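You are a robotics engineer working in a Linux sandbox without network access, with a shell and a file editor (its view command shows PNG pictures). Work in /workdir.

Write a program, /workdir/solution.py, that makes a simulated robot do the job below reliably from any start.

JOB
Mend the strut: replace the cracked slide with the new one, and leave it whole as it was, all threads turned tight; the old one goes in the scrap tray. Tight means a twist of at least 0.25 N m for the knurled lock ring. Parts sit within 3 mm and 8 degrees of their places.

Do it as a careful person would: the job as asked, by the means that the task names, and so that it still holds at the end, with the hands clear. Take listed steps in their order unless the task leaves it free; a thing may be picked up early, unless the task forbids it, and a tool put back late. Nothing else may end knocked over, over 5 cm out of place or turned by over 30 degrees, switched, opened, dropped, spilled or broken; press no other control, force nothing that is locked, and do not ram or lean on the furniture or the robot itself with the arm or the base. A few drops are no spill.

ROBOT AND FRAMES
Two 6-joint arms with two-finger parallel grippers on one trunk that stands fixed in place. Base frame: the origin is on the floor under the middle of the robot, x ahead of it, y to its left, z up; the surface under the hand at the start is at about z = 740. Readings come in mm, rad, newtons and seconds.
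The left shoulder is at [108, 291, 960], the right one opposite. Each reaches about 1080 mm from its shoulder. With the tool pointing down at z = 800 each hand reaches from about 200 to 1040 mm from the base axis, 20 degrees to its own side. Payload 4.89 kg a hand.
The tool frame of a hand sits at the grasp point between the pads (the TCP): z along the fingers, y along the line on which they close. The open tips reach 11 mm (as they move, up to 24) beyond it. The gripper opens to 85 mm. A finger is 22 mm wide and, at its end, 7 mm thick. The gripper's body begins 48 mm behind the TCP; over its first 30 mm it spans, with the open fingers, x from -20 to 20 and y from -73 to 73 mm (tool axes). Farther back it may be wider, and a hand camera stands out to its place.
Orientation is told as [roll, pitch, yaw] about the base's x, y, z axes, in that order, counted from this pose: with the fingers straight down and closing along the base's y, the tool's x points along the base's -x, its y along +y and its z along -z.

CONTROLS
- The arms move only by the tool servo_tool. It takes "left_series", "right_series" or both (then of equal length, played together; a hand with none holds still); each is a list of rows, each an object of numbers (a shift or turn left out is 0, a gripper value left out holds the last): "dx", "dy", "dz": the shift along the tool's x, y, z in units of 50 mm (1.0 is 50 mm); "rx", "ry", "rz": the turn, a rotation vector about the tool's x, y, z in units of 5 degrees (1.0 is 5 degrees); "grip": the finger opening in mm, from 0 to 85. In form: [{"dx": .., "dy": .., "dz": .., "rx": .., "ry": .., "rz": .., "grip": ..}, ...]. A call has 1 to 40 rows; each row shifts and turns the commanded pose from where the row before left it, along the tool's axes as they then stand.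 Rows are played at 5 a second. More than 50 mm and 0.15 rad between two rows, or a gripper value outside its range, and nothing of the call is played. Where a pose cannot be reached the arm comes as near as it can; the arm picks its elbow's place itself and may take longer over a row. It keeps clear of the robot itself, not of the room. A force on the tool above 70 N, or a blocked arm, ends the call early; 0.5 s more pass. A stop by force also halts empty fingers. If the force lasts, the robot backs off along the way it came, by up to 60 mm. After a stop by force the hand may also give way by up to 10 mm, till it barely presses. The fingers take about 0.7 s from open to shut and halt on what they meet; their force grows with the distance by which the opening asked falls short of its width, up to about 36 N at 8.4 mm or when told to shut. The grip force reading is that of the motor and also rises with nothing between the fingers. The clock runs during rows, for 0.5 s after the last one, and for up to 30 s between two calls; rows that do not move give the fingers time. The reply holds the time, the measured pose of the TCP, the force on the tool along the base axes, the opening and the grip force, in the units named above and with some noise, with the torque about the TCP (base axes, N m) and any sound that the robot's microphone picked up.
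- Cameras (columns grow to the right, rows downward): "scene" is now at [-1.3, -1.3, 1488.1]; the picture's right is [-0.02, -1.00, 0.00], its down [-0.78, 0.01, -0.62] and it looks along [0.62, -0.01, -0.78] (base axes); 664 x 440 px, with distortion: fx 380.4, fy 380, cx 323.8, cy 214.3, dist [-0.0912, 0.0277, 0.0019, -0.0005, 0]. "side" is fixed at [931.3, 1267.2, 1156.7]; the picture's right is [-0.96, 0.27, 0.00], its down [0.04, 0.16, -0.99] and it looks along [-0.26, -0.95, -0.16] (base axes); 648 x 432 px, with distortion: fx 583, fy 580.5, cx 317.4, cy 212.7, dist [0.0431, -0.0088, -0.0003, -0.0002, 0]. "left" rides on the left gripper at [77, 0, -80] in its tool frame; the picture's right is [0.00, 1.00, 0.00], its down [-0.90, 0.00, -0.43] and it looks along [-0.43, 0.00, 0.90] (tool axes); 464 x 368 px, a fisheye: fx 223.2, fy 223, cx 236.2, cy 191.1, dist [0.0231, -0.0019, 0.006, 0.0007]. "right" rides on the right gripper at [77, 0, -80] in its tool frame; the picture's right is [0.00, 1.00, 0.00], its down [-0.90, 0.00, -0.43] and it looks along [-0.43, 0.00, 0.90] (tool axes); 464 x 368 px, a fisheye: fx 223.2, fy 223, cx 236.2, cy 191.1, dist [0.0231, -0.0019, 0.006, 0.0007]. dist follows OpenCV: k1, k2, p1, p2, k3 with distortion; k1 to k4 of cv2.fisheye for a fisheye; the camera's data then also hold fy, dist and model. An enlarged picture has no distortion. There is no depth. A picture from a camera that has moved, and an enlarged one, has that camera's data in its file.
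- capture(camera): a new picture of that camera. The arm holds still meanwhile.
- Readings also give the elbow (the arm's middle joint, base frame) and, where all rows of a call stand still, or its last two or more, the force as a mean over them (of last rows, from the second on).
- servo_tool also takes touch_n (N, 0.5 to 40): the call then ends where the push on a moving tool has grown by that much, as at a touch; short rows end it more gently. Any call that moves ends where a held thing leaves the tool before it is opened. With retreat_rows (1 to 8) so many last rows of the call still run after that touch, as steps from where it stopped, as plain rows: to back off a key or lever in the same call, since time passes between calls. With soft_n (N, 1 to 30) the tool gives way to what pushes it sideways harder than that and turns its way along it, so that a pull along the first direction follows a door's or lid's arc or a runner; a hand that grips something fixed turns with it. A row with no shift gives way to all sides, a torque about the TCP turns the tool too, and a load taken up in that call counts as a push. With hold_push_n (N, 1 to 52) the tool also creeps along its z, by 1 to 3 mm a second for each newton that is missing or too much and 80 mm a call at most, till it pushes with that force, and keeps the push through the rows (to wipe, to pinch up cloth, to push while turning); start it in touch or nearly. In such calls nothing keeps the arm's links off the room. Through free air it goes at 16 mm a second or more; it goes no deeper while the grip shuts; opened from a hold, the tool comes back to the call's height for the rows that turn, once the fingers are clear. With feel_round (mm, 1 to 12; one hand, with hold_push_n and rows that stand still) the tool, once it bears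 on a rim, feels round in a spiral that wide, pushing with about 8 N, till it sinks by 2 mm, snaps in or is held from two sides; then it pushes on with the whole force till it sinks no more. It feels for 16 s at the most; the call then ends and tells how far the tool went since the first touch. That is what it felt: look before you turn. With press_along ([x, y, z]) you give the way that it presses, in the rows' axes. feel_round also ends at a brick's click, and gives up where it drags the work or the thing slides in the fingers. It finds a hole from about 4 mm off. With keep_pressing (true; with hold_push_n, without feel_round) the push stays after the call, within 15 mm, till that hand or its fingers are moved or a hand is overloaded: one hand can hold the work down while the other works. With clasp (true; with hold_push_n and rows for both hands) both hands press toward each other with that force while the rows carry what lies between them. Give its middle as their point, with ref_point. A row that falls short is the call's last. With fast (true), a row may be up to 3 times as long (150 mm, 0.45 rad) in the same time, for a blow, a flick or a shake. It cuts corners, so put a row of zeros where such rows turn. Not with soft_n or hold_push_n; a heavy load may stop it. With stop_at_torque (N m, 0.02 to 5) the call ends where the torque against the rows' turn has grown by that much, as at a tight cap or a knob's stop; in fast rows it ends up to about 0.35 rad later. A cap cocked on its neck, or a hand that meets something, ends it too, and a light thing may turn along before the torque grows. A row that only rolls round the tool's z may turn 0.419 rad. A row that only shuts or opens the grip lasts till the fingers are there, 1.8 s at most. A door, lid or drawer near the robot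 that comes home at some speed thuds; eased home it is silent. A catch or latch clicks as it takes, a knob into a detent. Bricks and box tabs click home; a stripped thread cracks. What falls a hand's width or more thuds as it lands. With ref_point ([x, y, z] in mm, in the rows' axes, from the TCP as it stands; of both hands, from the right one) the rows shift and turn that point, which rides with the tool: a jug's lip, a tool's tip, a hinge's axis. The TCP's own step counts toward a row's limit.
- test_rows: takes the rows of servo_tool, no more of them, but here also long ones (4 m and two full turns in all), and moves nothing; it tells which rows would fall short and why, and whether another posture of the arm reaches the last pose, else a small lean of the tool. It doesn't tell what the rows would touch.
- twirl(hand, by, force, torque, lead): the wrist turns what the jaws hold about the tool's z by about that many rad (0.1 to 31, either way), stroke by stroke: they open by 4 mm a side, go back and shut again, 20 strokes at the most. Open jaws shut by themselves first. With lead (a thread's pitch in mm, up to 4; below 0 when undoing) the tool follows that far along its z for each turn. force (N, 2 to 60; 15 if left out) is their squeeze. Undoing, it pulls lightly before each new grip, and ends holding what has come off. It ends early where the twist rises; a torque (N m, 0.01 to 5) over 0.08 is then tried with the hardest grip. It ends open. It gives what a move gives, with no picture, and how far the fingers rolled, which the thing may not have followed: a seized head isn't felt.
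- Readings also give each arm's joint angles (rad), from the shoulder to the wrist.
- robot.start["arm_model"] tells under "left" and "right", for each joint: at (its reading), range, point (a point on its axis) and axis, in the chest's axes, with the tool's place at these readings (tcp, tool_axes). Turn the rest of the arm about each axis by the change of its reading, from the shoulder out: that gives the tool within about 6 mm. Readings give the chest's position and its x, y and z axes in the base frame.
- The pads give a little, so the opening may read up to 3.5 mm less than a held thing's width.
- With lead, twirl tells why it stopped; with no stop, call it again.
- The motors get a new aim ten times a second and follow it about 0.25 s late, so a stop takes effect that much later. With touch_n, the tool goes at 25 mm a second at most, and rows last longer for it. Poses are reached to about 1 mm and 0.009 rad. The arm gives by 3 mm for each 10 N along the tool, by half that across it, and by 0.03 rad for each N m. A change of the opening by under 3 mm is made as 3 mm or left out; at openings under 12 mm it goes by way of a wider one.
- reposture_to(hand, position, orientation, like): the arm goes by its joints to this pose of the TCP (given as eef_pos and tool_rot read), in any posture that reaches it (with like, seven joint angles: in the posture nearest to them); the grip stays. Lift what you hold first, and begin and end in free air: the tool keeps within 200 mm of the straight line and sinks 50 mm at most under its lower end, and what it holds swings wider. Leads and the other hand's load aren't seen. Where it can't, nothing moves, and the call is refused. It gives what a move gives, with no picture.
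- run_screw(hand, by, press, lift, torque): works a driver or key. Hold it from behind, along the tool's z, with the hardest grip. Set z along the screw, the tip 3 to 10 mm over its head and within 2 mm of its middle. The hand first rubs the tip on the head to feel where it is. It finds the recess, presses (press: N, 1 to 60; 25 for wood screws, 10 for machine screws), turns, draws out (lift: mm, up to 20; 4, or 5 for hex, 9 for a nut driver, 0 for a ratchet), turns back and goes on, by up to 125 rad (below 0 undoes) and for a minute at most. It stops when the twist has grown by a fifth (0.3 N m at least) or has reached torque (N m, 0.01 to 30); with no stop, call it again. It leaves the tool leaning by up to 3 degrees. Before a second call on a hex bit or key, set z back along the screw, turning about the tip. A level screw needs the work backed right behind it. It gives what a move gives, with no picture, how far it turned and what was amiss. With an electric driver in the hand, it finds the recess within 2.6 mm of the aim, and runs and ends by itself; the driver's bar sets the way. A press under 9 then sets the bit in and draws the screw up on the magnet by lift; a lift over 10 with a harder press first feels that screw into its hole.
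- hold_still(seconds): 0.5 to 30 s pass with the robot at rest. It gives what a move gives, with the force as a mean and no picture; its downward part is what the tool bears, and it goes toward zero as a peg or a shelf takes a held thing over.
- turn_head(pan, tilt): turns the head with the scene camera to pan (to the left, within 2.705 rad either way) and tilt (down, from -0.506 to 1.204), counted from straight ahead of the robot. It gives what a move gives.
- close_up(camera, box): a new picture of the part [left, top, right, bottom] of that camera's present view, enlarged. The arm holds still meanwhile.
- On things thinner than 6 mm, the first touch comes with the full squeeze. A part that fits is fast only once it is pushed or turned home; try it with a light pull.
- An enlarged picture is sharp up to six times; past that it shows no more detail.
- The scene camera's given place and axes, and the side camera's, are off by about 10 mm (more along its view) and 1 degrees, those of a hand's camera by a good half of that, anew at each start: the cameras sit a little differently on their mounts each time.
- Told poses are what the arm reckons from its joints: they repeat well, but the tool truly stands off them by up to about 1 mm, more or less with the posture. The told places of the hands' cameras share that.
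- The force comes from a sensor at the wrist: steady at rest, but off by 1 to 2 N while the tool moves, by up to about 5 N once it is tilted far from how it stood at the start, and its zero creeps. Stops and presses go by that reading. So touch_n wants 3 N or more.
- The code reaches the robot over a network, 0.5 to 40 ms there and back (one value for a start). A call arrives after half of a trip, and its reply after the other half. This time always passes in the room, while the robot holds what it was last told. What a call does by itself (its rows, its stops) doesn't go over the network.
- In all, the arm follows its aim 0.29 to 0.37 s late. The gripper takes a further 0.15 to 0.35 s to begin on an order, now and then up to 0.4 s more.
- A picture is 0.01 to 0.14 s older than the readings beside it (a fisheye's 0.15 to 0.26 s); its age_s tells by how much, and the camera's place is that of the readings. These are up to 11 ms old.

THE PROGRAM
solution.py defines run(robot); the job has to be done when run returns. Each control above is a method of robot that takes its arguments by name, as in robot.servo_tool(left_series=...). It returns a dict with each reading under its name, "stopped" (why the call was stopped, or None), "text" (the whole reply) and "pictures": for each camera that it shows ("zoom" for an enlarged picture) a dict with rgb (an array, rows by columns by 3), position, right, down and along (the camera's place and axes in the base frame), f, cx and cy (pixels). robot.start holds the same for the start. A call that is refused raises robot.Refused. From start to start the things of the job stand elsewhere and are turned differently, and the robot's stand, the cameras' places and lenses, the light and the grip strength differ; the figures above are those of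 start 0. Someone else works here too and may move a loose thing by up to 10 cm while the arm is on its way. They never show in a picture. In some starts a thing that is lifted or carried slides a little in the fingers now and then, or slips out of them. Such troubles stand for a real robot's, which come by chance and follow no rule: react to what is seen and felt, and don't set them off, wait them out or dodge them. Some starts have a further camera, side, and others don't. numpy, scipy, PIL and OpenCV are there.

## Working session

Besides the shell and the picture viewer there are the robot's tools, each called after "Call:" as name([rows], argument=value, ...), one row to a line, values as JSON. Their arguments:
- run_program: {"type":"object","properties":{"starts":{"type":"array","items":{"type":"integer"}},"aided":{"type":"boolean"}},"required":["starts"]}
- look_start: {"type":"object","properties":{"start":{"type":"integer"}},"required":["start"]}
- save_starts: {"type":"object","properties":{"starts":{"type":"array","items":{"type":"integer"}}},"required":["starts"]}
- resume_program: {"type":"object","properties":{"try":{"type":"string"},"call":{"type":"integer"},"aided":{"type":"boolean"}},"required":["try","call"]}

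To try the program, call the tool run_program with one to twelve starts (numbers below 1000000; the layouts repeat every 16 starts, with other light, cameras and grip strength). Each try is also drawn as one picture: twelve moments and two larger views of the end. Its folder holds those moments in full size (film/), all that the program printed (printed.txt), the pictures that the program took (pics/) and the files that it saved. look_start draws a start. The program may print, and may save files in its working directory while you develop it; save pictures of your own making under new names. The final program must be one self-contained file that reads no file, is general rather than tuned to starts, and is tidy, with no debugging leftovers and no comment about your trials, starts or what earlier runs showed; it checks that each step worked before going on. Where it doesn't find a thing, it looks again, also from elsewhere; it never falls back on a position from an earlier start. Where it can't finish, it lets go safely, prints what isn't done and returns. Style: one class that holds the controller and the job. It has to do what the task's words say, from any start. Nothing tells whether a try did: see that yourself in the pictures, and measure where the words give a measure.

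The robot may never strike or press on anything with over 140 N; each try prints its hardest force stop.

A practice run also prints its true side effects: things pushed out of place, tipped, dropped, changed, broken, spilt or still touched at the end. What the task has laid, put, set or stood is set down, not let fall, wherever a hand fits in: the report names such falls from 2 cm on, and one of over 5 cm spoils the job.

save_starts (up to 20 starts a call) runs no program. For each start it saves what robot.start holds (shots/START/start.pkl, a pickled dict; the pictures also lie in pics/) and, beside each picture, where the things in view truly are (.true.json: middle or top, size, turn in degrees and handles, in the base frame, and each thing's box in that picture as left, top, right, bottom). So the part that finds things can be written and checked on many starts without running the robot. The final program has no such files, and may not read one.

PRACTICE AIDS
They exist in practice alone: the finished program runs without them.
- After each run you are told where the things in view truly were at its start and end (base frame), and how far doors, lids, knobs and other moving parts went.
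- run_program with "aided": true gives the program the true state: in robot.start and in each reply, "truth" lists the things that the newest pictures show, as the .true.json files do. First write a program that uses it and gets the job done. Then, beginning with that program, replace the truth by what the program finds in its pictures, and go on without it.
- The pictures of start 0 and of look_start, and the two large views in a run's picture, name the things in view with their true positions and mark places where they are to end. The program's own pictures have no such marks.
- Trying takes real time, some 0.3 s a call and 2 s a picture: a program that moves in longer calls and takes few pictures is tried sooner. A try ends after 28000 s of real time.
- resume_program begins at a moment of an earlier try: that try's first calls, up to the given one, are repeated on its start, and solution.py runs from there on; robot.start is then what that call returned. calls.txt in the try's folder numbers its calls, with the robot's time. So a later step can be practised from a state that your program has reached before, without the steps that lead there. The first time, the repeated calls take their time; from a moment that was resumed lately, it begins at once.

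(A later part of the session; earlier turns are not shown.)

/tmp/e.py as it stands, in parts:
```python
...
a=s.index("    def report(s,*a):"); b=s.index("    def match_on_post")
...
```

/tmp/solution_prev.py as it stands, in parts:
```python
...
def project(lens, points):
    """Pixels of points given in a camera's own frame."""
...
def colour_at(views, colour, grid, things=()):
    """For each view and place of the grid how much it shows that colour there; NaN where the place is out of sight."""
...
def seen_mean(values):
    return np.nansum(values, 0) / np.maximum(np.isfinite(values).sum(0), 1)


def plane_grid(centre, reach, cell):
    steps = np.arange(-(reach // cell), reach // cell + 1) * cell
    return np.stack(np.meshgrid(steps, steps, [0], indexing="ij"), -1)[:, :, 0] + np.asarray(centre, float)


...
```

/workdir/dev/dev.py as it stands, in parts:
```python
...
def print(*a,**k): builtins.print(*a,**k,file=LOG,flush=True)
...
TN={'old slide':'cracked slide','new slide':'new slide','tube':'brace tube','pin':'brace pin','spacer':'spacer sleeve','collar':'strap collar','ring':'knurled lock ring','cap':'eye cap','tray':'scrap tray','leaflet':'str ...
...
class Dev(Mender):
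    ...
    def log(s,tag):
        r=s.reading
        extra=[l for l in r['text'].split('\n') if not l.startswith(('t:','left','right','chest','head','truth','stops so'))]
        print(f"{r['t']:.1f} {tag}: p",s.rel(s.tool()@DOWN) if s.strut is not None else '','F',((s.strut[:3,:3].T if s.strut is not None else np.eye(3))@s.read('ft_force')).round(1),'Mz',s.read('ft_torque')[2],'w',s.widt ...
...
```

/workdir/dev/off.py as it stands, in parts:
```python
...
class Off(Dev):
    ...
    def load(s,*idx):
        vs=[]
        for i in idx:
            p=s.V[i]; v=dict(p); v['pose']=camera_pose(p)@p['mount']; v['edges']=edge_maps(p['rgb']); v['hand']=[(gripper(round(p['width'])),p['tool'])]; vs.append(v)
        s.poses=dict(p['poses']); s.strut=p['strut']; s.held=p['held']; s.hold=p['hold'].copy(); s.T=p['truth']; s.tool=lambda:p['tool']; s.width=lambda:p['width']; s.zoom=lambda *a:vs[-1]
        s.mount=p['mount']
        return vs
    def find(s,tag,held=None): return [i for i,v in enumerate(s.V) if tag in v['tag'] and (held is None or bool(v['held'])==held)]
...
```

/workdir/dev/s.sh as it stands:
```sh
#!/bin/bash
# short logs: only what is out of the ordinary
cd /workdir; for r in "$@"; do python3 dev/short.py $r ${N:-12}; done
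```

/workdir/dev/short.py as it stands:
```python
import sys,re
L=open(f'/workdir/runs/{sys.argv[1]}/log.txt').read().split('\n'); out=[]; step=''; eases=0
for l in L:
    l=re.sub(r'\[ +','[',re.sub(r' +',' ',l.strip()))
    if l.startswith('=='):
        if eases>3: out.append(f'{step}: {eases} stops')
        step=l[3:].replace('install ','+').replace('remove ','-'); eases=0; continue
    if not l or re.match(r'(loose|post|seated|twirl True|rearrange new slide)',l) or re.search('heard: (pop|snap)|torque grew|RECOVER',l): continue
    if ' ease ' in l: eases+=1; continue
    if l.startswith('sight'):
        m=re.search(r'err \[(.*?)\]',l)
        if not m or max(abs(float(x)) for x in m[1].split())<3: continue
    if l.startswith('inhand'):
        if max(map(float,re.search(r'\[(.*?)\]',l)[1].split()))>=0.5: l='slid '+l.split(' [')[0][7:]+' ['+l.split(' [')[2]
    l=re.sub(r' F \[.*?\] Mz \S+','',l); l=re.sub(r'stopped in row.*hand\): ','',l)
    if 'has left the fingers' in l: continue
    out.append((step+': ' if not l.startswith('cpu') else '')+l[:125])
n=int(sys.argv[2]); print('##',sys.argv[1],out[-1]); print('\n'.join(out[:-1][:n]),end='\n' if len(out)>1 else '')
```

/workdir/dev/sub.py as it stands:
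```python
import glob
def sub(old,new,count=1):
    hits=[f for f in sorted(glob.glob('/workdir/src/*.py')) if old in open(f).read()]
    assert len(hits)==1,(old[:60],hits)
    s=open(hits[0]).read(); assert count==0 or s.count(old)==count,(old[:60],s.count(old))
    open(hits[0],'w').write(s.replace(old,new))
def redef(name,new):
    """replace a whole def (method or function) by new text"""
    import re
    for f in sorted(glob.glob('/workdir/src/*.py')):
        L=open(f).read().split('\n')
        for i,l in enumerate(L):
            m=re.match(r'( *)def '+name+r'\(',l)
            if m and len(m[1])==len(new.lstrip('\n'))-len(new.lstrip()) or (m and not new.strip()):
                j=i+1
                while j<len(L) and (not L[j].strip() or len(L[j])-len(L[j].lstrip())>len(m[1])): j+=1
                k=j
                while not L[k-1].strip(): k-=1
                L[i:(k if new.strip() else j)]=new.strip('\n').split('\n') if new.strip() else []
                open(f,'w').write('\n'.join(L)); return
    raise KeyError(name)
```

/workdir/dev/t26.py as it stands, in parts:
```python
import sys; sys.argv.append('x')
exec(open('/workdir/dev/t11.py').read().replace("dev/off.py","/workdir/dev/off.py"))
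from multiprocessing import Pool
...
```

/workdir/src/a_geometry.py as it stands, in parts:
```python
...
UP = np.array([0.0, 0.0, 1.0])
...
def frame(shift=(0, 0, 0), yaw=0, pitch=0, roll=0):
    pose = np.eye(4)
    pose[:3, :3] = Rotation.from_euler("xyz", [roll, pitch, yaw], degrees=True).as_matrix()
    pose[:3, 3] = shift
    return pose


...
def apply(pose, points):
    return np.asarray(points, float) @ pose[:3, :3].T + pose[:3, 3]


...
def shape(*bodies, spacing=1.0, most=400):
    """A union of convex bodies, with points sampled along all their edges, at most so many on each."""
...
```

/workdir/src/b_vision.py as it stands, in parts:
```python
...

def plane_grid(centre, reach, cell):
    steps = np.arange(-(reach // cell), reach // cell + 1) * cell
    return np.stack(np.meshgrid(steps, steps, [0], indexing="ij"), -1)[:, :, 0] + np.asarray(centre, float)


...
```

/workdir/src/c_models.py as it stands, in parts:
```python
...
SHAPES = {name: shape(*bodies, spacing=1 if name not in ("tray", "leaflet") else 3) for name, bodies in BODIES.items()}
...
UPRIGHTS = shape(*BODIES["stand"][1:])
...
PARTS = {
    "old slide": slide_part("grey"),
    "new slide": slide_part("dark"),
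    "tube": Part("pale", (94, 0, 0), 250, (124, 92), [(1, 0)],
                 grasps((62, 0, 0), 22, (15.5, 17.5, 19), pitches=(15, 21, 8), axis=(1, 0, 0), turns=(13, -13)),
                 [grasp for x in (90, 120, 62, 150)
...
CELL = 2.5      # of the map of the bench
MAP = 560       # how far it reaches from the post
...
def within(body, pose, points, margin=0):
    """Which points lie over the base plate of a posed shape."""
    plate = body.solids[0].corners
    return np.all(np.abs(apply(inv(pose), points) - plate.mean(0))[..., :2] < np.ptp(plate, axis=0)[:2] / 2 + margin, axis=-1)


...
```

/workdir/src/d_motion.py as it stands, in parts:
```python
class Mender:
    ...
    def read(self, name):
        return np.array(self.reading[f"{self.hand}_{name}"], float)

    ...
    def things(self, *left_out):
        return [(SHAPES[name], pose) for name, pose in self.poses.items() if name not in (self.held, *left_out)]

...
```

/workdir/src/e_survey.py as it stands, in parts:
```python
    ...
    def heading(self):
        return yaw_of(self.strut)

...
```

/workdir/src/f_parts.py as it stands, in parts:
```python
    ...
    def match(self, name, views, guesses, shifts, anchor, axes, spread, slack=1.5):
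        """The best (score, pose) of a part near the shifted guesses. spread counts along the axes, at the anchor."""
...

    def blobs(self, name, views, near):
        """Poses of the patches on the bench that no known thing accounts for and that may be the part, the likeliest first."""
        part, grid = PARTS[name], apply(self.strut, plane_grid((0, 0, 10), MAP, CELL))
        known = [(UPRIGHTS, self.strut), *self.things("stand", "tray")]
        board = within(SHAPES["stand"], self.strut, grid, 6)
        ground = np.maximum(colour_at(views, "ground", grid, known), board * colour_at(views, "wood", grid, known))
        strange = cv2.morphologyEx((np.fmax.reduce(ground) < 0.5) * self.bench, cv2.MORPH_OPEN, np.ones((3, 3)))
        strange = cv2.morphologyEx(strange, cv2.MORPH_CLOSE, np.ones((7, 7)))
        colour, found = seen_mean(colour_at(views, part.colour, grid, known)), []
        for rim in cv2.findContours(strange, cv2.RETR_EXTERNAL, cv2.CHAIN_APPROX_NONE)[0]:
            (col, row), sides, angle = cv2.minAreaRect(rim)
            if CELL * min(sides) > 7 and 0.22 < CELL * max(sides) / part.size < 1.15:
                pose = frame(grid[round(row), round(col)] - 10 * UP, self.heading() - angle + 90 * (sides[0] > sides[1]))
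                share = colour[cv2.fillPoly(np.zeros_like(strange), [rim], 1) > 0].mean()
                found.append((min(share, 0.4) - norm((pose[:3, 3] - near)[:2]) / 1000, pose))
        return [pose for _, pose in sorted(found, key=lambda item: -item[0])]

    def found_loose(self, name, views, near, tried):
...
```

```bash
cd /workdir; N=8 dev/s.sh 048_start{47,48,49,51,52,53,54,55,56}; N=45 dev/s.sh 048_start50
```

```text
## 048_start47 cpu 36 t 806.4 rss 378
726s +cap: 777.6 play fell short: p [-0.3 0.3 251.7] [-0.2 -0.2 0.1] w 0.0
## 048_start48 cpu 38 t 862.2 rss 377
97s -ring: 178.6 play LOST : p [-83.3 0.6 67.2] [0. -0.1 0.1] w 0.0 the held thing left the tool; the comman
97s -ring: HUNT ring [-82.4 0.2 0.5] [0. 0.1 0. ] err [0.7 -0.4 -0.1] -144 tilt 0
432s +tube: slid tube [-0.4 -0.8 3.9 0.6 -0.2 -0.2]
547s +collar: collar: the fingers have missed the collar
564s +collar: NOT THERE collar
564s +collar: HUNT collar [43.2 160.9 0.3] [4.5 -0.1 0.2] err [0.2 -0.5 -0.2] 0 tilt 0
625s +ring: rearrange ring
782s +cap: slid cap [-0.2 -0. -3.7 -0.1 -0.6 -0. ]
## 048_start49 cpu 46 t 1082.2 rss 376
104s -ring: 4 stops
203s -collar: slid collar [0.3 -0. -0.3 -0. -5.4 0.1]
619s +tube: 639.6 play LOST : p [109.9 58.2 99.4] [8.2 11.7 -3.2] w 0.0 the held thing left the tool; the comma
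619s +tube: HUNT tube [20.1 88.5 15.8] [1.8 1.4 -16.5] err [-0.1 2.5 0.9] -0 tilt 20
745s +spacer: 5 stops
## 048_start51 cpu 33 t 828.6 rss 377
381s +new slide: inhand new slide [0.28 0.43] [0.2 0. 2.2 0. -2.2 0.4]
## 048_start52 cpu 39 t 874.9 rss 354
186s -collar: 210.5 play LOST : p [120.3 152.6 98.7] [-0.2 0. -0.1] w 0.0 heard: thud | the held thing left the tool; the comm
186s -collar: HUNT collar [116.2 151.5 -0.2] [-0.4 0.3 -0.2] err [0.6 -1.1 -0. ] -1 tilt 0
462s +tube: rearrange tube
462s +tube: STROKE tube
462s +tube: slid tube [-0.6 -0.3 4.3 2. 1.8 0.3]
## 048_start53 cpu 48 t 950.2 rss 377
188s -collar: 209.0 play LOST : p [44.8 96.2 217. ] [-0.2 -0.2 -0.1] w 0.0 heard: thud | the held thing left the tool; the comma
188s -collar: HUNT collar [34.6 90.7 0.9] [49.9 0.4 0.3] err [0.5 1.4 1.5] -0 tilt 180
376s +new slide: 394.2 play LOST : p [376.6 -5.5 73.4] [-1.5 -23.7 0.5] w 0.0 the held thing left the tool; the comman
376s +new slide: HUNT new slide [351.4 -7.3 -0.1] [8. 0.2 0.4] err [-0.7 1.3 0.5] -0 tilt 0
480s +tube: rearrange tube
480s +tube: STROKE tube
480s +tube: slid tube [-0.2 0.1 0.2 5.1 -1.3 1.1]
587s +spacer: slid spacer [-0. -0. -3.3 0. 0. 0. ]
## 048_start54 cpu 45 t 848.9 rss 377
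280s -tube: slid tube [-0.9 -0.6 3.4 -2.6 1.8 -1. ]
406s +tube: tube: the tube does not sit right
736s +cap: NOT THERE cap
736s +cap: HUNT cap [6.4 194.7 0.5] [2.4 0. 0.2] err [-0.1 -0.6 -0.1] 1 tilt 0
## 048_start55 cpu 33 t 839.4 rss 377
## 048_start56 cpu 32 t 814.6 rss 354
726s +cap: slid cap [-3.7 0. -18.8 0. 5.2 0. ]
## 048_start50 cpu 89 t 1411.2 rss 353
52s -cap: slid cap [-0.3 -0. -5.1 -0.1 -0.7 -0. ]
89s -ring: 171.7 play LOST : p [-85. -0.5 66.6] [-0. 0.1 0.1] w 9.6 heard: thud | the held thing left the tool; the comma
89s -ring: HUNT ring [-86.3 -0.8 0.4] [0. 0.3 0.5] err [-0.3 -0.7 0.4] -73 tilt 0
192s -collar: 217.6 play LOST : p [99.8 152.1 207.7] [-0.2 0.3 -0.1] w 0.0 heard: thud | the held thing left the tool; the comm
192s -collar: HUNT collar [-0.1 0.1 98.5] [-167.2 0. 0. ] err [-45. -120.6 98.4] -167 tilt 0
275s -collar: sight collar [0.1 -0.1 89.8] [-177.7 -0. 0. ] err [-44.5 -122.7 89.8] -178 tilt 0
275s -collar: sight collar [0.1 -0.3 85. ] [-158.1 0. -0. ] err [-45.2 -119.5 84.9] -158 tilt 0
275s -collar: rearrange collar
275s -collar: sight collar [0.4 -0.3 89.7] [-161.3 -0. -0.1] err [-44.7 -120. 89.7] -161 tilt 0
275s -collar: inhand collar [0.2 0.24] [-0. 0. 0. -0. -0. -0.]
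275s -collar: collar: the collar is not seen where it should be in the hand
275s -collar: inhand collar [0.21 0.25] [-0. 0. 0. -0. -0. -0.]
275s -collar: collar: the collar is not seen where it should be in the hand
275s -collar: inhand collar [0.21 0.23] [-0. 0. 0. -0. -0. -0.]
275s -collar: collar: the collar is not seen where it should be in the hand
339s -spacer: NOT THERE spacer
339s -spacer: HUNT spacer [65.3 122.1 -4.2] [-0. -2.2 0.3] err [-34. -31. -4.2] -154 tilt 0
339s -spacer: sight spacer [64.9 121.4 -4.6] [-0. -2.3 0.5] err [-34.4 -31.7 -4.7] -154 tilt 0
339s -spacer: inhand spacer [0.48 0.38] [1.1 -0. 0.5 0. 0.1 0. ]
520s +new slide: slid new slide [-0.4 -0. 0.2 0.1 -4. 0.4]
520s +new slide: 4 stops
689s +spacer: NOT THERE spacer
689s +spacer: HUNT spacer [98.7 151.8 0.2] [0. 0.5 0.2] err [-0.1 -1.3 0.1] -154 tilt 0
752s +collar: HUNT collar [0. 0.1 94.4] [176.7 -0. -0. ] err [108.4 -101.4 94.4] 177 tilt 0
752s +collar: sight collar [0.3 -0.3 89.4] [174.7 -0. -0. ] err [108.6 -102.1 89.4] 175 tilt 0
752s +collar: inhand collar [0.32 0.33] [-0.7 -0. -0.2 0. 0.1 -0. ]
752s +collar: NOT THERE collar
752s +collar: HUNT collar [0.5 -0.5 104. ] [-168.1 -0. -0.1] err [108.7 -99.2 104. ] -168 tilt 0
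752s +collar: collar: the collar does not sit right
815s +collar: sight collar [0. 0.2 92.1] [-171.3 -0. 0. ] err [108.3 -99.1 92.1] -171 tilt 0
815s +collar: sight collar [-0.1 -0.2 89.3] [-172.1 0. -0. ] err [108.2 -99.6 89.3] -172 tilt 0
815s +collar: inhand collar [0.36 0.36] [-0.7 0. -0.2 0. 0.1 -0. ]
815s +collar: NOT THERE collar
815s +collar: HUNT collar [0.6 -0.6 104. ] [-167.6 0. -0.1] err [108.7 -99.2 104. ] -168 tilt 0
815s +collar: collar: the collar does not sit right
873s +collar: sight collar [0.3 0.1 92.1] [-171.7 -0.1 0. ] err [108.6 -99.3 92.1] -172 tilt 0
873s +collar: sight collar [0.3 -0.1 89.9] [-171.8 0. -0. ] err [108.5 -99.5 89.9] -172 tilt 0
873s +collar: inhand collar [0.37 0.37] [-0.7 -0. -0.2 0. 0.1 -0.1]
873s +collar: NOT THERE collar
873s +collar: HUNT collar [0.5 -0.5 104. ] [-167.6 0. -0.1] err [108.6 -99.1 104. ] -168 tilt 0
873s +collar: collar: the collar does not sit right
928s +collar: sight collar [0.6 0.1 91.7] [-171.8 -0.1 0. ] err [108.9 -99.2 91.6] -172 tilt 0
928s +collar: sight collar [0. -0.1 89.2] [175. -0. -0.] err [108.4 -101.8 89.2] 175 tilt 0
928s +collar: rearrange collar
928s +collar: sight collar [0.2 -0.1 91.2] [-172.7 -0. -0. ] err [108.5 -99.6 91.2] -173 tilt 0
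```

```bash
cd /workdir; sed -n '/== 192s/,/== 275s/p' runs/048_start50/log.txt | cut -c1-150 | head -50; cat > dev/t27.py <<'E'
exec(open('/workdir/dev/off.py').read())
rows=[]
for run in ('048_start53','048_start55'):
    m=Off(run); ims=[]
    for i in m.find('install collar')[:5]:
        v=m.V[i]; ims.append(cv2.resize(v['rgb'],(390,390),interpolation=cv2.INTER_AREA))
    rows.append(np.hstack(ims))
cv2.imwrite('/workdir/view/a.png',np.vstack(rows)[:,:,::-1])
E
python3 dev/t27.py
```

```text
== 192s remove collar
    post collar 0.59 [ -0.3  -0.4 104.2] [-0.2  0.2  0. ] err [-0.6 -1.4  0.2] -0 tilt 0
    sight collar [ -0.3  -0.4 104.2] [-0.2  0.2  0. ] err [-0.6 -1.4  0.2] -0 tilt 0
217.6   play LOST : p [ 99.8 152.1 207.7] [-0.2  0.3 -0.1] F [-0.7  0.5  0.4] Mz 0.01 w 0.0 heard: thud | stopped in row 13 (right hand): the held thi
collar: the collar has left the fingers
217.6   RECOVER held collar: p [ 99.8 152.1 207.7] [-0.2  0.3 -0.1] F [-0.7  0.5  0.4] Mz 0.01 w 0.0 heard: thud | stopped in row 13 (right hand): the
    loose collar 0.00 [ 394.9 -314.2    0.1] [-51.3  -0.    0. ] err [ 333.5 -429.2    0.1] -51 tilt 0
    loose collar 0.00 [ 382.4 -298.6    0.1] [128.7   0.   -0. ] err [ 333.9 -429.7    0.1] 129 tilt 0
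    loose collar 0.00 [ 400.  -309.4   15.5] [-51.3 -20.   90. ] err [ 333.5 -429.2    4.9] -51 tilt 0
    loose collar 0.00 [ 377.3 -303.5   15.5] [128.7 -20.   90. ] err [ 333.9 -429.6    4.9] 129 tilt 0
    loose collar 0.00 [ 389.  -318.1   15.5] [-51.3 -20.  -90. ] err [ 333.5 -429.2    4.9] -51 tilt 0
    loose collar 0.00 [ 388.2 -294.7   15.5] [128.7 -20.  -90. ] err [ 333.9 -429.6    4.9] 129 tilt 0
    loose collar 0.03 [-268.3   26.5    1. ] [126.1   0.6   1.5] err [-317.  -104.6    1.1] 126 tilt 0
    loose collar 0.03 [-274.7   21.7   -1.3] [141.7   0.3   0.9] err [-321.5 -107.6   -1.3] 142 tilt 0
    loose collar 0.07 [-265.9    5.3   16.9] [127.1 -21.   90.1] err [-309.4 -121.2    6.2] 127 tilt 0
    loose collar 0.07 [-274.6   17.1   17.2] [127.5 -20.7  89.9] err [-318.1 -109.3    6.5] 127 tilt 0
    loose collar 0.07 [-263.4   25.6   17.2] [127.4 -20.8 -90.1] err [-318.1 -109.3    6.5] 127 tilt 0
    loose collar 0.08 [-265.6   28.5   16.8] [128.  -20.2 -90. ] err [-320.1 -106.5    6.2] 128 tilt 0
    loose collar 0.00 [ 396.1 -358.9    0.1] [ 0. -0. -0.] err [ 330.9 -481.9    0.1] -0 tilt 0
    loose collar 0.00 [ 376.1 -358.9    0.1] [-180.    0.    0.] err [ 331.5 -481.9    0.1] 180 tilt 0
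    loose collar 0.00 [ 395.5 -351.9   15.5] [  0. -20.  90.] err [ 330.9 -481.9    4.9] -0 tilt 0
    loose collar 0.00 [ 376.7 -365.9   15.5] [180. -20.  90.] err [ 331.5 -481.9    4.9] 180 tilt 0
    loose collar 0.00 [ 395.5 -365.9   15.5] [  0. -20. -90.] err [ 330.9 -481.9    4.9] -0 tilt 0
    loose collar 0.00 [ 376.7 -351.9   15.5] [180. -20. -90.] err [ 331.5 -481.9    4.9] 180 tilt 0
    post collar 0.40 [-0.1  0.1 98.5] [-167.2    0.     0. ] err [ -45.  -120.6   98.4] -167 tilt 0
    HUNT collar [-0.1  0.1 98.5] [-167.2    0.     0. ] err [ -45.  -120.6   98.4] -167 tilt 0
== 275s remove collar
```

View /workdir/view/a.png

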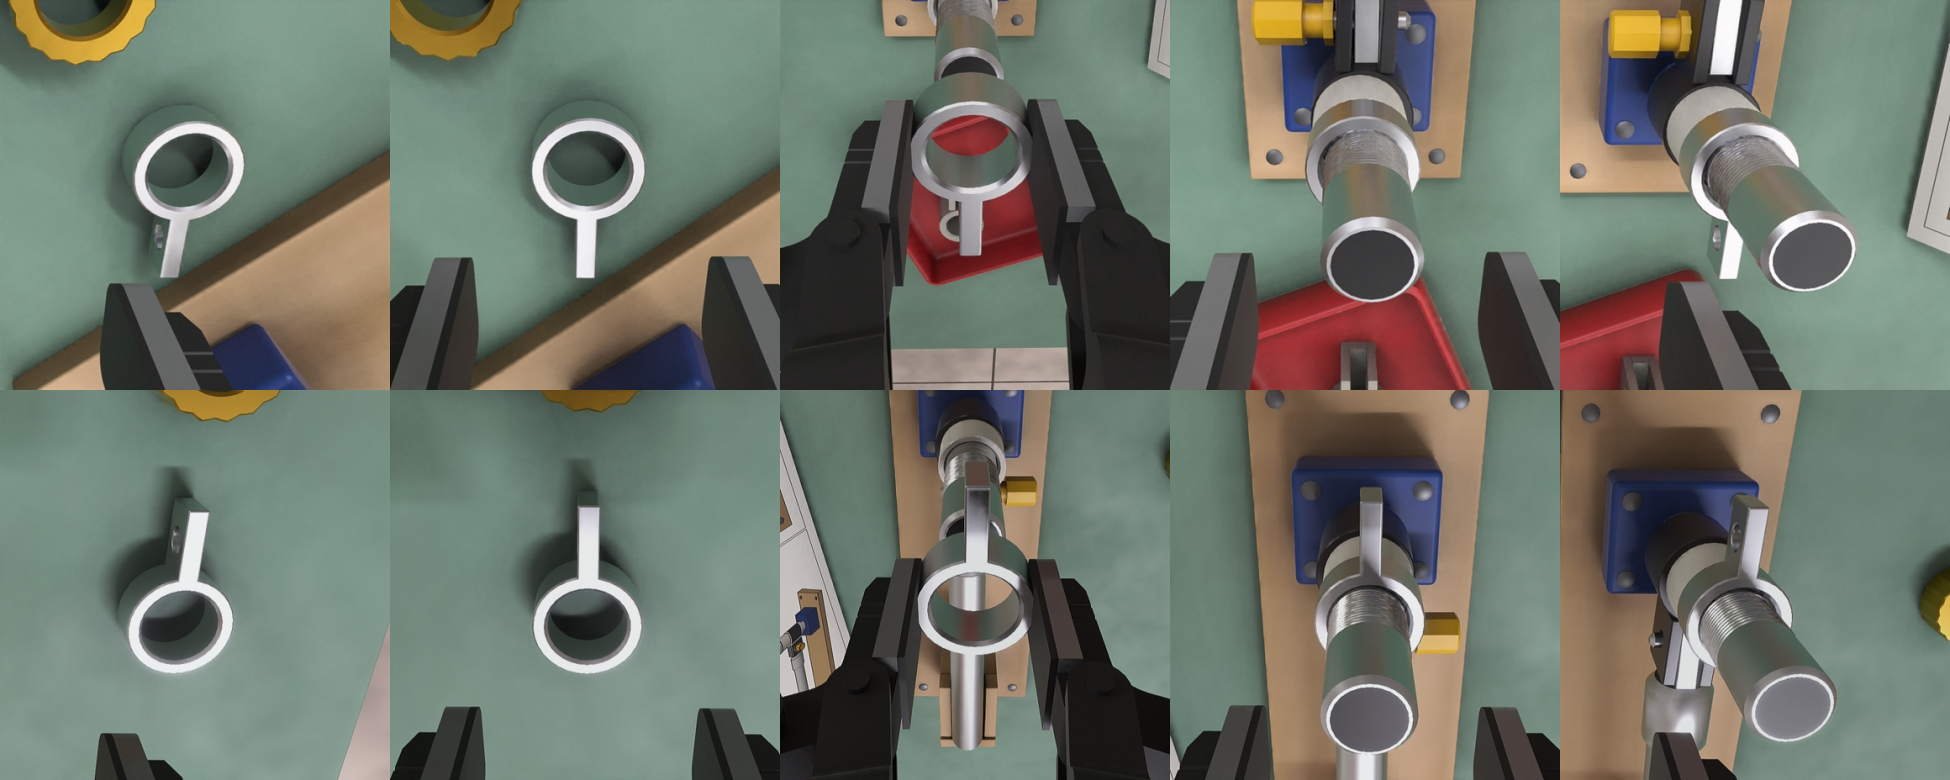

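```bash
cd /workdir; cat > dev/t28.py <<'E'
exec(open('/workdir/dev/off.py').read())
m=Off('048_start50'); idx=[i for i in m.find('remove collar') if m.V[i].get('model')=='fisheye']; print(idx)
S=pickle.load(open('/workdir/runs/048_start50/states.pkl','rb')); m.bench=S[0]['bench']
vs=m.load(*idx[:2]); grid=apply(m.strut,plane_grid((0,0,10),MAP,CELL)); known=[(UPRIGHTS,m.strut),*m.things('stand','tray')]
board=within(SHAPES['stand'],m.strut,grid,6)
g=np.maximum(colour_at(vs,'ground',grid,known),board*colour_at(vs,'wood',grid,known)); p=colour_at(vs,'pale',grid,known)
crop=lambda a:cv2.resize(cv2.cvtColor((np.nan_to_num(a,nan=0.5)[184:304,214:334]*255).astype(np.uint8),cv2.COLOR_GRAY2RGB),(368,368),interpolation=cv2.INTER_NEAREST)
cv2.imwrite('/workdir/view/a.png',np.vstack([np.hstack([v['rgb'],crop(g[k]),crop(p[k])]) for k,v in enumerate(vs)])[:,:,::-1])
E
python3 dev/t28.py
```

```text
[23, 24, 27, 28, 29, 30, 31, 32]
```

View /workdir/view/a.png

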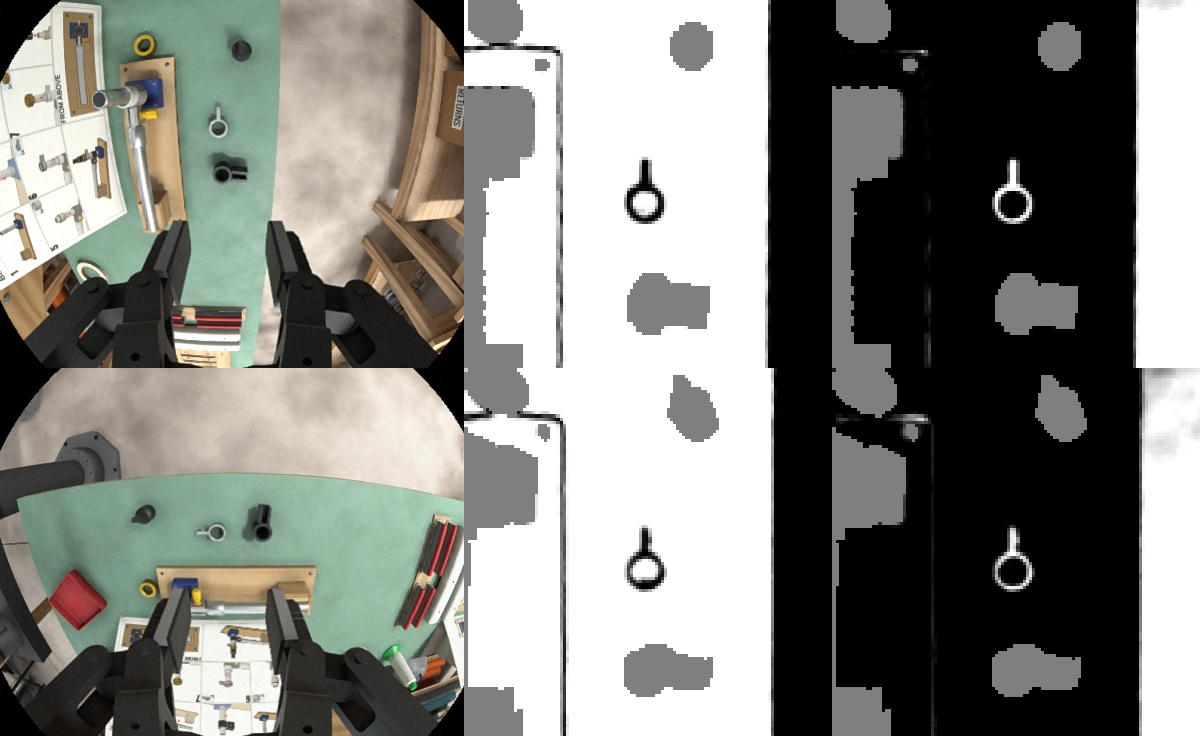

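```bash
cd /workdir; python3 - <<'E'
import re,glob,collections,numpy as np
D=collections.defaultdict(list); F=collections.defaultdict(list)
for f in glob.glob('runs/0[34]*/log.txt'):
    if int(f[5:8])<37: continue
    L=open(f).read().split('\n')
    for i,l in enumerate(L):
        m=re.match(r' +(post|loose|seated) ([a-z ]+) (\d\.\d\d) \[(.*?)\] \[(.*?)\] err \[(.*?)\] (\S+) tilt (\d+)',l)
        if m:
            e=np.array(m[6].split(),float); ok=np.abs(e).max()<2.6 and (m[2] in('ring','spacer','cap') or abs(float(m[7]))<4)
            if ok: D[m[1],m[2]].append(float(m[3]))
            elif np.abs(e).max()>15: F[m[1],m[2]].append(float(m[3]))
for k in sorted(D): a=np.sort(D[k]); print(k,len(a),'true min',a[:5],'med',np.median(a),'false max',np.sort(F[k])[-4:])
E
```

```text
('loose', 'cap') 43 true min [0.66 0.67 0.7  0.71 0.72] med 0.75 false max [0.   0.01]
('loose', 'collar') 46 true min [0.46 0.53 0.57 0.63 0.64] med 0.695 false max [0.44 0.45 0.47 0.47]
('loose', 'new slide') 147 true min [0.17 0.19 0.19 0.2  0.21] med 0.71 false max [0.39 0.4  0.41 0.42]
('loose', 'old slide') 81 true min [0.67 0.68 0.69 0.69 0.69] med 0.75 false max []
('loose', 'pin') 166 true min [0.49 0.51 0.52 0.52 0.53] med 0.65 false max []
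('loose', 'ring') 71 true min [0.51 0.53 0.53 0.53 0.54] med 0.6 false max [0.]
('loose', 'spacer') 52 true min [0.22 0.53 0.63 0.63 0.65] med 0.72 false max [0.41 0.48 0.53 0.54]
('loose', 'tube') 132 true min [0.4  0.48 0.48 0.49 0.49] med 0.58 false max [0.11 0.17 0.3  0.3 ]
('post', 'cap') 121 true min [0.65 0.66 0.66 0.67 0.7 ] med 0.76 false max []
('post', 'collar') 122 true min [0.47 0.48 0.52 0.54 0.56] med 0.68 false max [0.44 0.44 0.44 0.45]
('post', 'new slide') 44 true min [0.57 0.58 0.59 0.59 0.62] med 0.69 false max []
('post', 'old slide') 44 true min [0.64 0.65 0.66 0.66 0.66] med 0.71 false max []
('post', 'ring') 132 true min [0.51 0.53 0.54 0.54 0.55] med 0.6 false max []
('post', 'spacer') 82 true min [0.5  0.57 0.59 0.64 0.65] med 0.725 false max [0.12 0.2 ]
('seated', 'pin') 122 true min [0.48 0.48 0.5  0.51 0.51] med 0.62 false max []
('seated', 'tube') 88 true min [0.43 0.47 0.48 0.48 0.49] med 0.61 false max []
```

```bash
cd /workdir; cat > dev/t29.py <<'E'
# blob detector test: every part on the mat in every group of wide views
import sys
exec(open('/workdir/dev/off.py').read())
from multiprocessing import Pool
def job(run):
    m=Off(run); S=pickle.load(open(f'/workdir/runs/{run}/states.pkl','rb')); m.bench=S[0]['bench']; out=[]
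    groups=[list(g) for k,g in groupby(range(len(m.V)),lambda i:m.V[i].get('model')=='fisheye' and m.V[i]['tag']!='') if k]
    for g in groups:
        if len(g)<2 and not ONE: continue
        vs=m.load(*g); P=dict(m.poses)
        for n in PARTS:
            t=m.T.get(TN[n])
            if not t or t['centre'][2]>775 or n==m.held: continue
            c=np.array(t['centre'],float); m.poses={k:p for k,p in P.items() if k!=n}
            if not np.isfinite(colour_at(vs,'mat',c[None,None]+np.array([[[0,0,0],[15,0,0]],[[-15,0,0],[0,15,0]]]),m.things('stand','tray'))).all((1,2)).any(): continue
            B=m.blobs(n,vs,c+[50,50,0]); d=[norm((b[:3,3]-c)[:2]) for b in B]
            k=next((i for i,x in enumerate(d) if x<(36 if n=='tube' else 21)),9)
            out.append((n,k,len(B),run,g,apply(inv(m.strut),c).round()[:2].tolist(),round(min(d,default=99))))
    return out
ONE=len(sys.argv)>1
if __name__=='__main__':
    runs=[f.split('/')[-2] for f in sorted(glob.glob('/workdir/runs/0*/views.pkl')) if f.split('/')[-2][:3] in('037','039','043','048')]
    R=sum(Pool(2).map(job,runs),[])
    for n in PARTS:
        r=[x for x in R if x[0]==n]; print(n,len(r),dict(sorted(Counter(x[1] for x in r).items())),'blobs',np.mean([x[2] for x in r]).round(1),'dist',np.mean([x[6] for x in r if x[1]<9]).round(1))
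    for x in [x for x in R if x[1]>3][:14]: print(x)
E
time python3 dev/t29.py
```

```text
old slide 14 {0: 12, 9: 2} blobs 2.4 dist 12.2
new slide 21 {0: 21} blobs 2.3 dist 6.3
tube 8 {0: 7, 9: 1} blobs 3.1 dist 3.9
pin 7 {0: 6, 9: 1} blobs 1.9 dist 7.3
spacer 13 {0: 13} blobs 2.2 dist 2.8
collar 23 {0: 13, 1: 2, 9: 8} blobs 2.0 dist 5.7
ring 29 {0: 28, 9: 1} blobs 2.2 dist 2.0
cap 29 {0: 28, 9: 1} blobs 2.6 dist 2.7
('cap', 9, 0, '039_start11', [39, 40, 41, 42, 43, 44], [-61.0, 160.0], 99)
('collar', 9, 1, '039_start13', [41, 42], [110.0, 152.0], 203)
('pin', 9, 1, '039_start4', [29, 30], [-28.0, 100.0], 593)
('collar', 9, 1, '039_start4', [29, 30], [111.0, 152.0], 556)
('ring', 9, 1, '039_start4', [29, 30], [41.0, 154.0], 594)
('old slide', 9, 1, '043_start38', [42, 43], [-168.0, -51.0], 465)
('tube', 9, 2, '043_start38', [42, 43], [125.0, 91.0], 335)
('old slide', 9, 1, '043_start46', [40, 41], [-260.0, 20.0], 630)
('collar', 9, 3, '048_start50', [23, 24], [55.0, 123.0], 320)
('collar', 9, 0, '048_start50', [27, 28, 29, 30, 31, 32], [55.0, 123.0], 99)
('collar', 9, 2, '048_start50', [93, 94], [-98.0, 101.0], 207)
('collar', 9, 2, '048_start50', [142, 143], [-98.0, 101.0], 205)
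('collar', 9, 3, '048_start50', [150, 151], [-98.0, 101.0], 207)
('collar', 9, 1, '048_start50', [180, 181], [-98.0, 101.0], 151)
real	0m14.095s
user	0m18.867s
sys	0m2.851s
```

```bash
cd /workdir; cat > dev/t30.py <<'E'
import sys
exec(open('/workdir/dev/off.py').read())
rows=[]
for run,g,n,uv in eval(sys.argv[1]):
    m=Off(run); vs=m.load(*g); m.poses.pop(n,None)
    grid=apply(m.strut,plane_grid((*uv,10),70,CELL)); known=[(UPRIGHTS,m.strut),*m.things('stand','tray')]
    board=within(SHAPES['stand'],m.strut,grid,6)
    G=np.maximum(colour_at(vs,'ground',grid,known),board*colour_at(vs,'wood',grid,known)); ims=[]
    for k,v in enumerate(vs):
        px=project(v,apply(inv(v['pose']),grid)).astype(np.float32); a=cv2.resize(cv2.remap(v['rgb'],px,None,cv2.INTER_LINEAR),(130,130))
        b=cv2.resize(cv2.cvtColor((np.nan_to_num(G[k],nan=0.5)*255).astype(np.uint8),cv2.COLOR_GRAY2RGB),(130,130),interpolation=cv2.INTER_NEAREST); ims+=[a,b]
    r=np.hstack(ims); rows.append(np.pad(r,((2,2),(0,1560-r.shape[1]),(0,0))))
cv2.imwrite('/workdir/view/a.png',np.vstack(rows)[:,:,::-1])
E
python3 dev/t30.py "[('039_start11',range(39,45),'cap',(-61,160)),('039_start4',[29,30],'ring',(41,154)),('039_start13',[41,42],'collar',(110,152)),('043_start38',[42,43],'old slide',(-168,-51)),('043_start38',[42,43],'tube',(125,91)),('048_start50',range(27,33),'collar',(55,123))]"
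```

```text
(no output)
```

View /workdir/view/a.png

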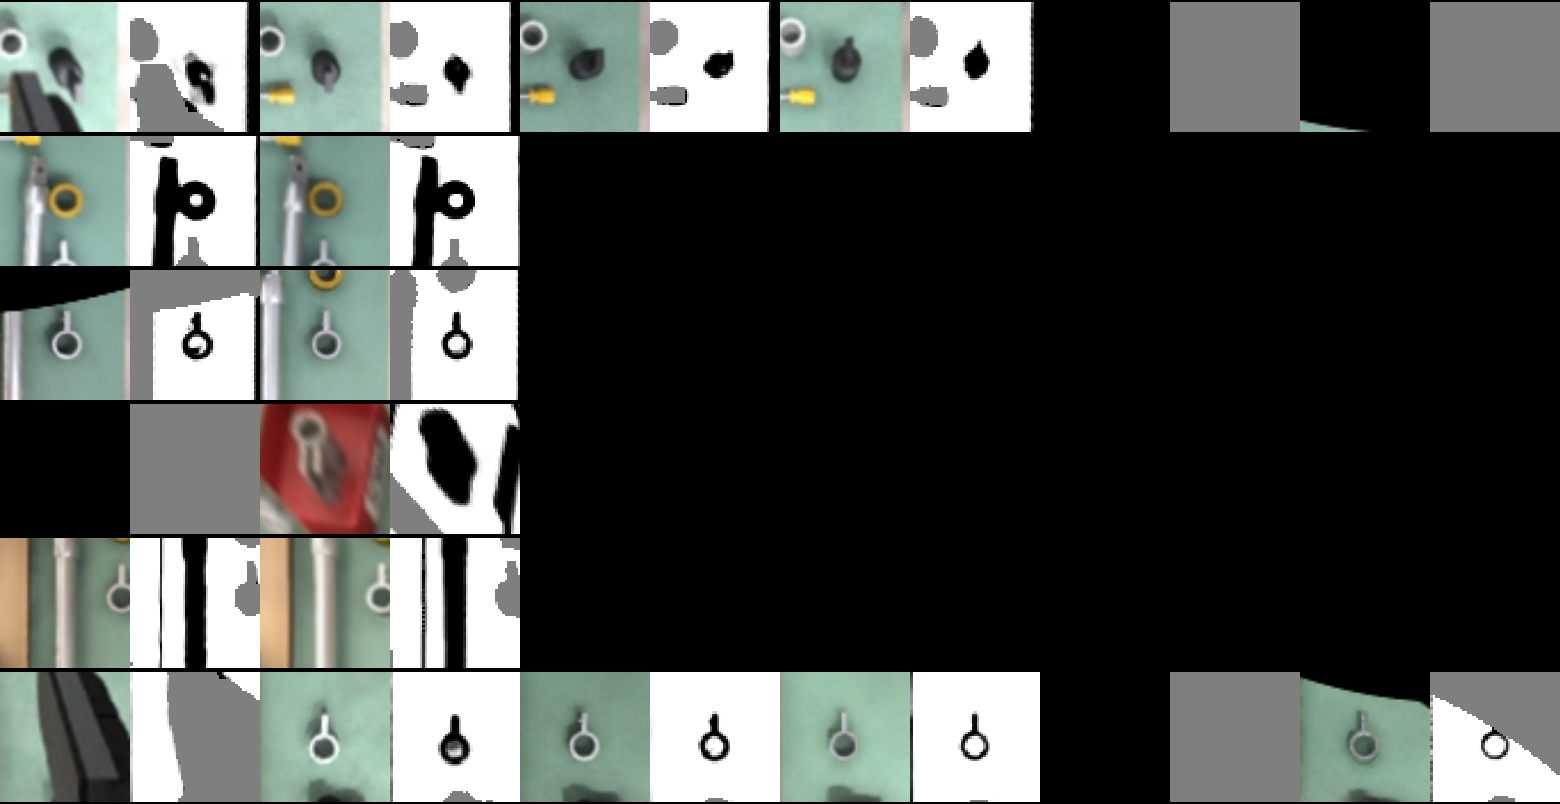

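```bash
cd /workdir; python3 - <<'E'
exec(open('dev/sub.py').read())
redef('blobs','''
    def blobs(self, name, views, near):
        """Poses of the patches on the bench that no known thing accounts for and that may be the part, the likeliest first."""
        part, grid = PARTS[name], apply(self.strut, plane_grid((0, 0, 12), MAP, CELL))
        known = [(UPRIGHTS, self.strut), *self.things("stand", "tray")]
        board = within(SHAPES["stand"], self.strut, grid, 6)
        strange = seen_mean(1 - np.maximum(colour_at(views, "ground", grid, known), board * colour_at(views, "wood", grid, known)))
        colour, found = seen_mean(colour_at(views, part.colour, grid, known)), []
        for level in (0.6, 0.3):
            for rim in patches((strange > level) * self.bench):
                (col, row), sides, angle = cv2.minAreaRect(rim)
                if CELL * min(sides) > 7 and 0.22 < CELL * max(sides) / part.size < 1.15:
                    pose = frame(grid[round(row), round(col)] - 12 * UP, self.heading() - angle + 90 * (sides[0] > sides[1]))
                    share = colour[cv2.fillPoly(np.zeros_like(self.bench), [rim], 1) > 0].mean()
                    found.append((min(share, 0.3) + level / 3 - norm((pose[:3, 3] - near)[:2]) / 1000, pose))
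        return [pose for _, pose in sorted(found, key=lambda item: -item[0])]
''')
sub('''def plane_grid(centre''','''def patches(mask):
    """The rims of the patches in a map, without thin lines. Small outlines count as filled: polished parts show little else."""
    for rim in cv2.findContours(mask, cv2.RETR_LIST, cv2.CHAIN_APPROX_SIMPLE)[0]:
        if cv2.minEnclosingCircle(rim)[1] < 14:
            cv2.fillConvexPoly(mask, cv2.convexHull(rim), 1)
    mask = cv2.morphologyEx(cv2.morphologyEx(mask, cv2.MORPH_OPEN, np.ones((3, 3))), cv2.MORPH_CLOSE, np.ones((7, 7)))
    return cv2.findContours(mask, cv2.RETR_EXTERNAL, cv2.CHAIN_APPROX_NONE)[0]


def plane_grid(centre''')
E
sed -i 's/B=m.blobs(n,vs,c+\[50,50,0\]); /B0=m.blobs(n,vs,c+[50,50,0]); B=[]; [B.append(b) for b in B0 if all(norm((b-o)[:3,3])>25 for o in B)]; /' dev/t29.py; python3 dev/t29.py;  python3 dev/t29.py one | head -8
```

```text
old slide 14 {0: 11, 1: 1, 2: 1, 9: 1} blobs 5.8 dist 10.1
new slide 21 {0: 20, 9: 1} blobs 4.6 dist 5.0
tube 8 {0: 7, 9: 1} blobs 4.8 dist 4.4
pin 7 {0: 6, 9: 1} blobs 3.9 dist 6.5
spacer 13 {0: 11, 1: 1, 9: 1} blobs 4.9 dist 2.5
collar 23 {0: 20, 1: 1, 9: 2} blobs 4.7 dist 2.0
ring 29 {0: 28, 9: 1} blobs 4.4 dist 2.7
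cap 29 {0: 29} blobs 5.6 dist 2.5
('pin', 9, 3, '039_start4', [29, 30], [-28.0, 100.0], 98)
('collar', 9, 3, '039_start4', [29, 30], [111.0, 152.0], 73)
('ring', 9, 2, '039_start4', [29, 30], [41.0, 154.0], 219)
('old slide', 9, 3, '043_start38', [42, 43], [-168.0, -51.0], 465)
('tube', 9, 2, '043_start38', [42, 43], [125.0, 91.0], 333)
('new slide', 9, 5, '048_start50', [48, 49], [145.0, 142.0], 155)
('spacer', 9, 5, '048_start50', [48, 49], [99.0, 153.0], 198)
('collar', 9, 6, '048_start50', [48, 49], [55.0, 123.0], 28)
old slide 56 {0: 53, 1: 1, 2: 1, 9: 1} blobs 4.2 dist 4.9
new slide 31 {0: 29, 9: 2} blobs 4.1 dist 6.3
tube 59 {0: 57, 9: 2} blobs 3.3 dist 13.4
pin 91 {0: 90, 9: 1} blobs 3.5 dist 6.2
spacer 95 {0: 89, 1: 5, 9: 1} blobs 3.7 dist 2.4
collar 53 {0: 50, 1: 1, 9: 2} blobs 4.5 dist 3.1
ring 87 {0: 86, 9: 1} blobs 3.7 dist 2.2
cap 95 {0: 95} blobs 4.4 dist 8.0Traceback (most recent call last):
  File "/workdir/dev/t29.py", line 26, in <module>
    for x in [x for x in R if x[1]>3][:14]: print(x)
                                            ~~~~~^^^
  File "<string>", line 1800, in print
BrokenPipeError: [Errno 32] Broken pipe
Exception ignored on flushing sys.stdout:
BrokenPipeError: [Errno 32] Broken pipe
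```

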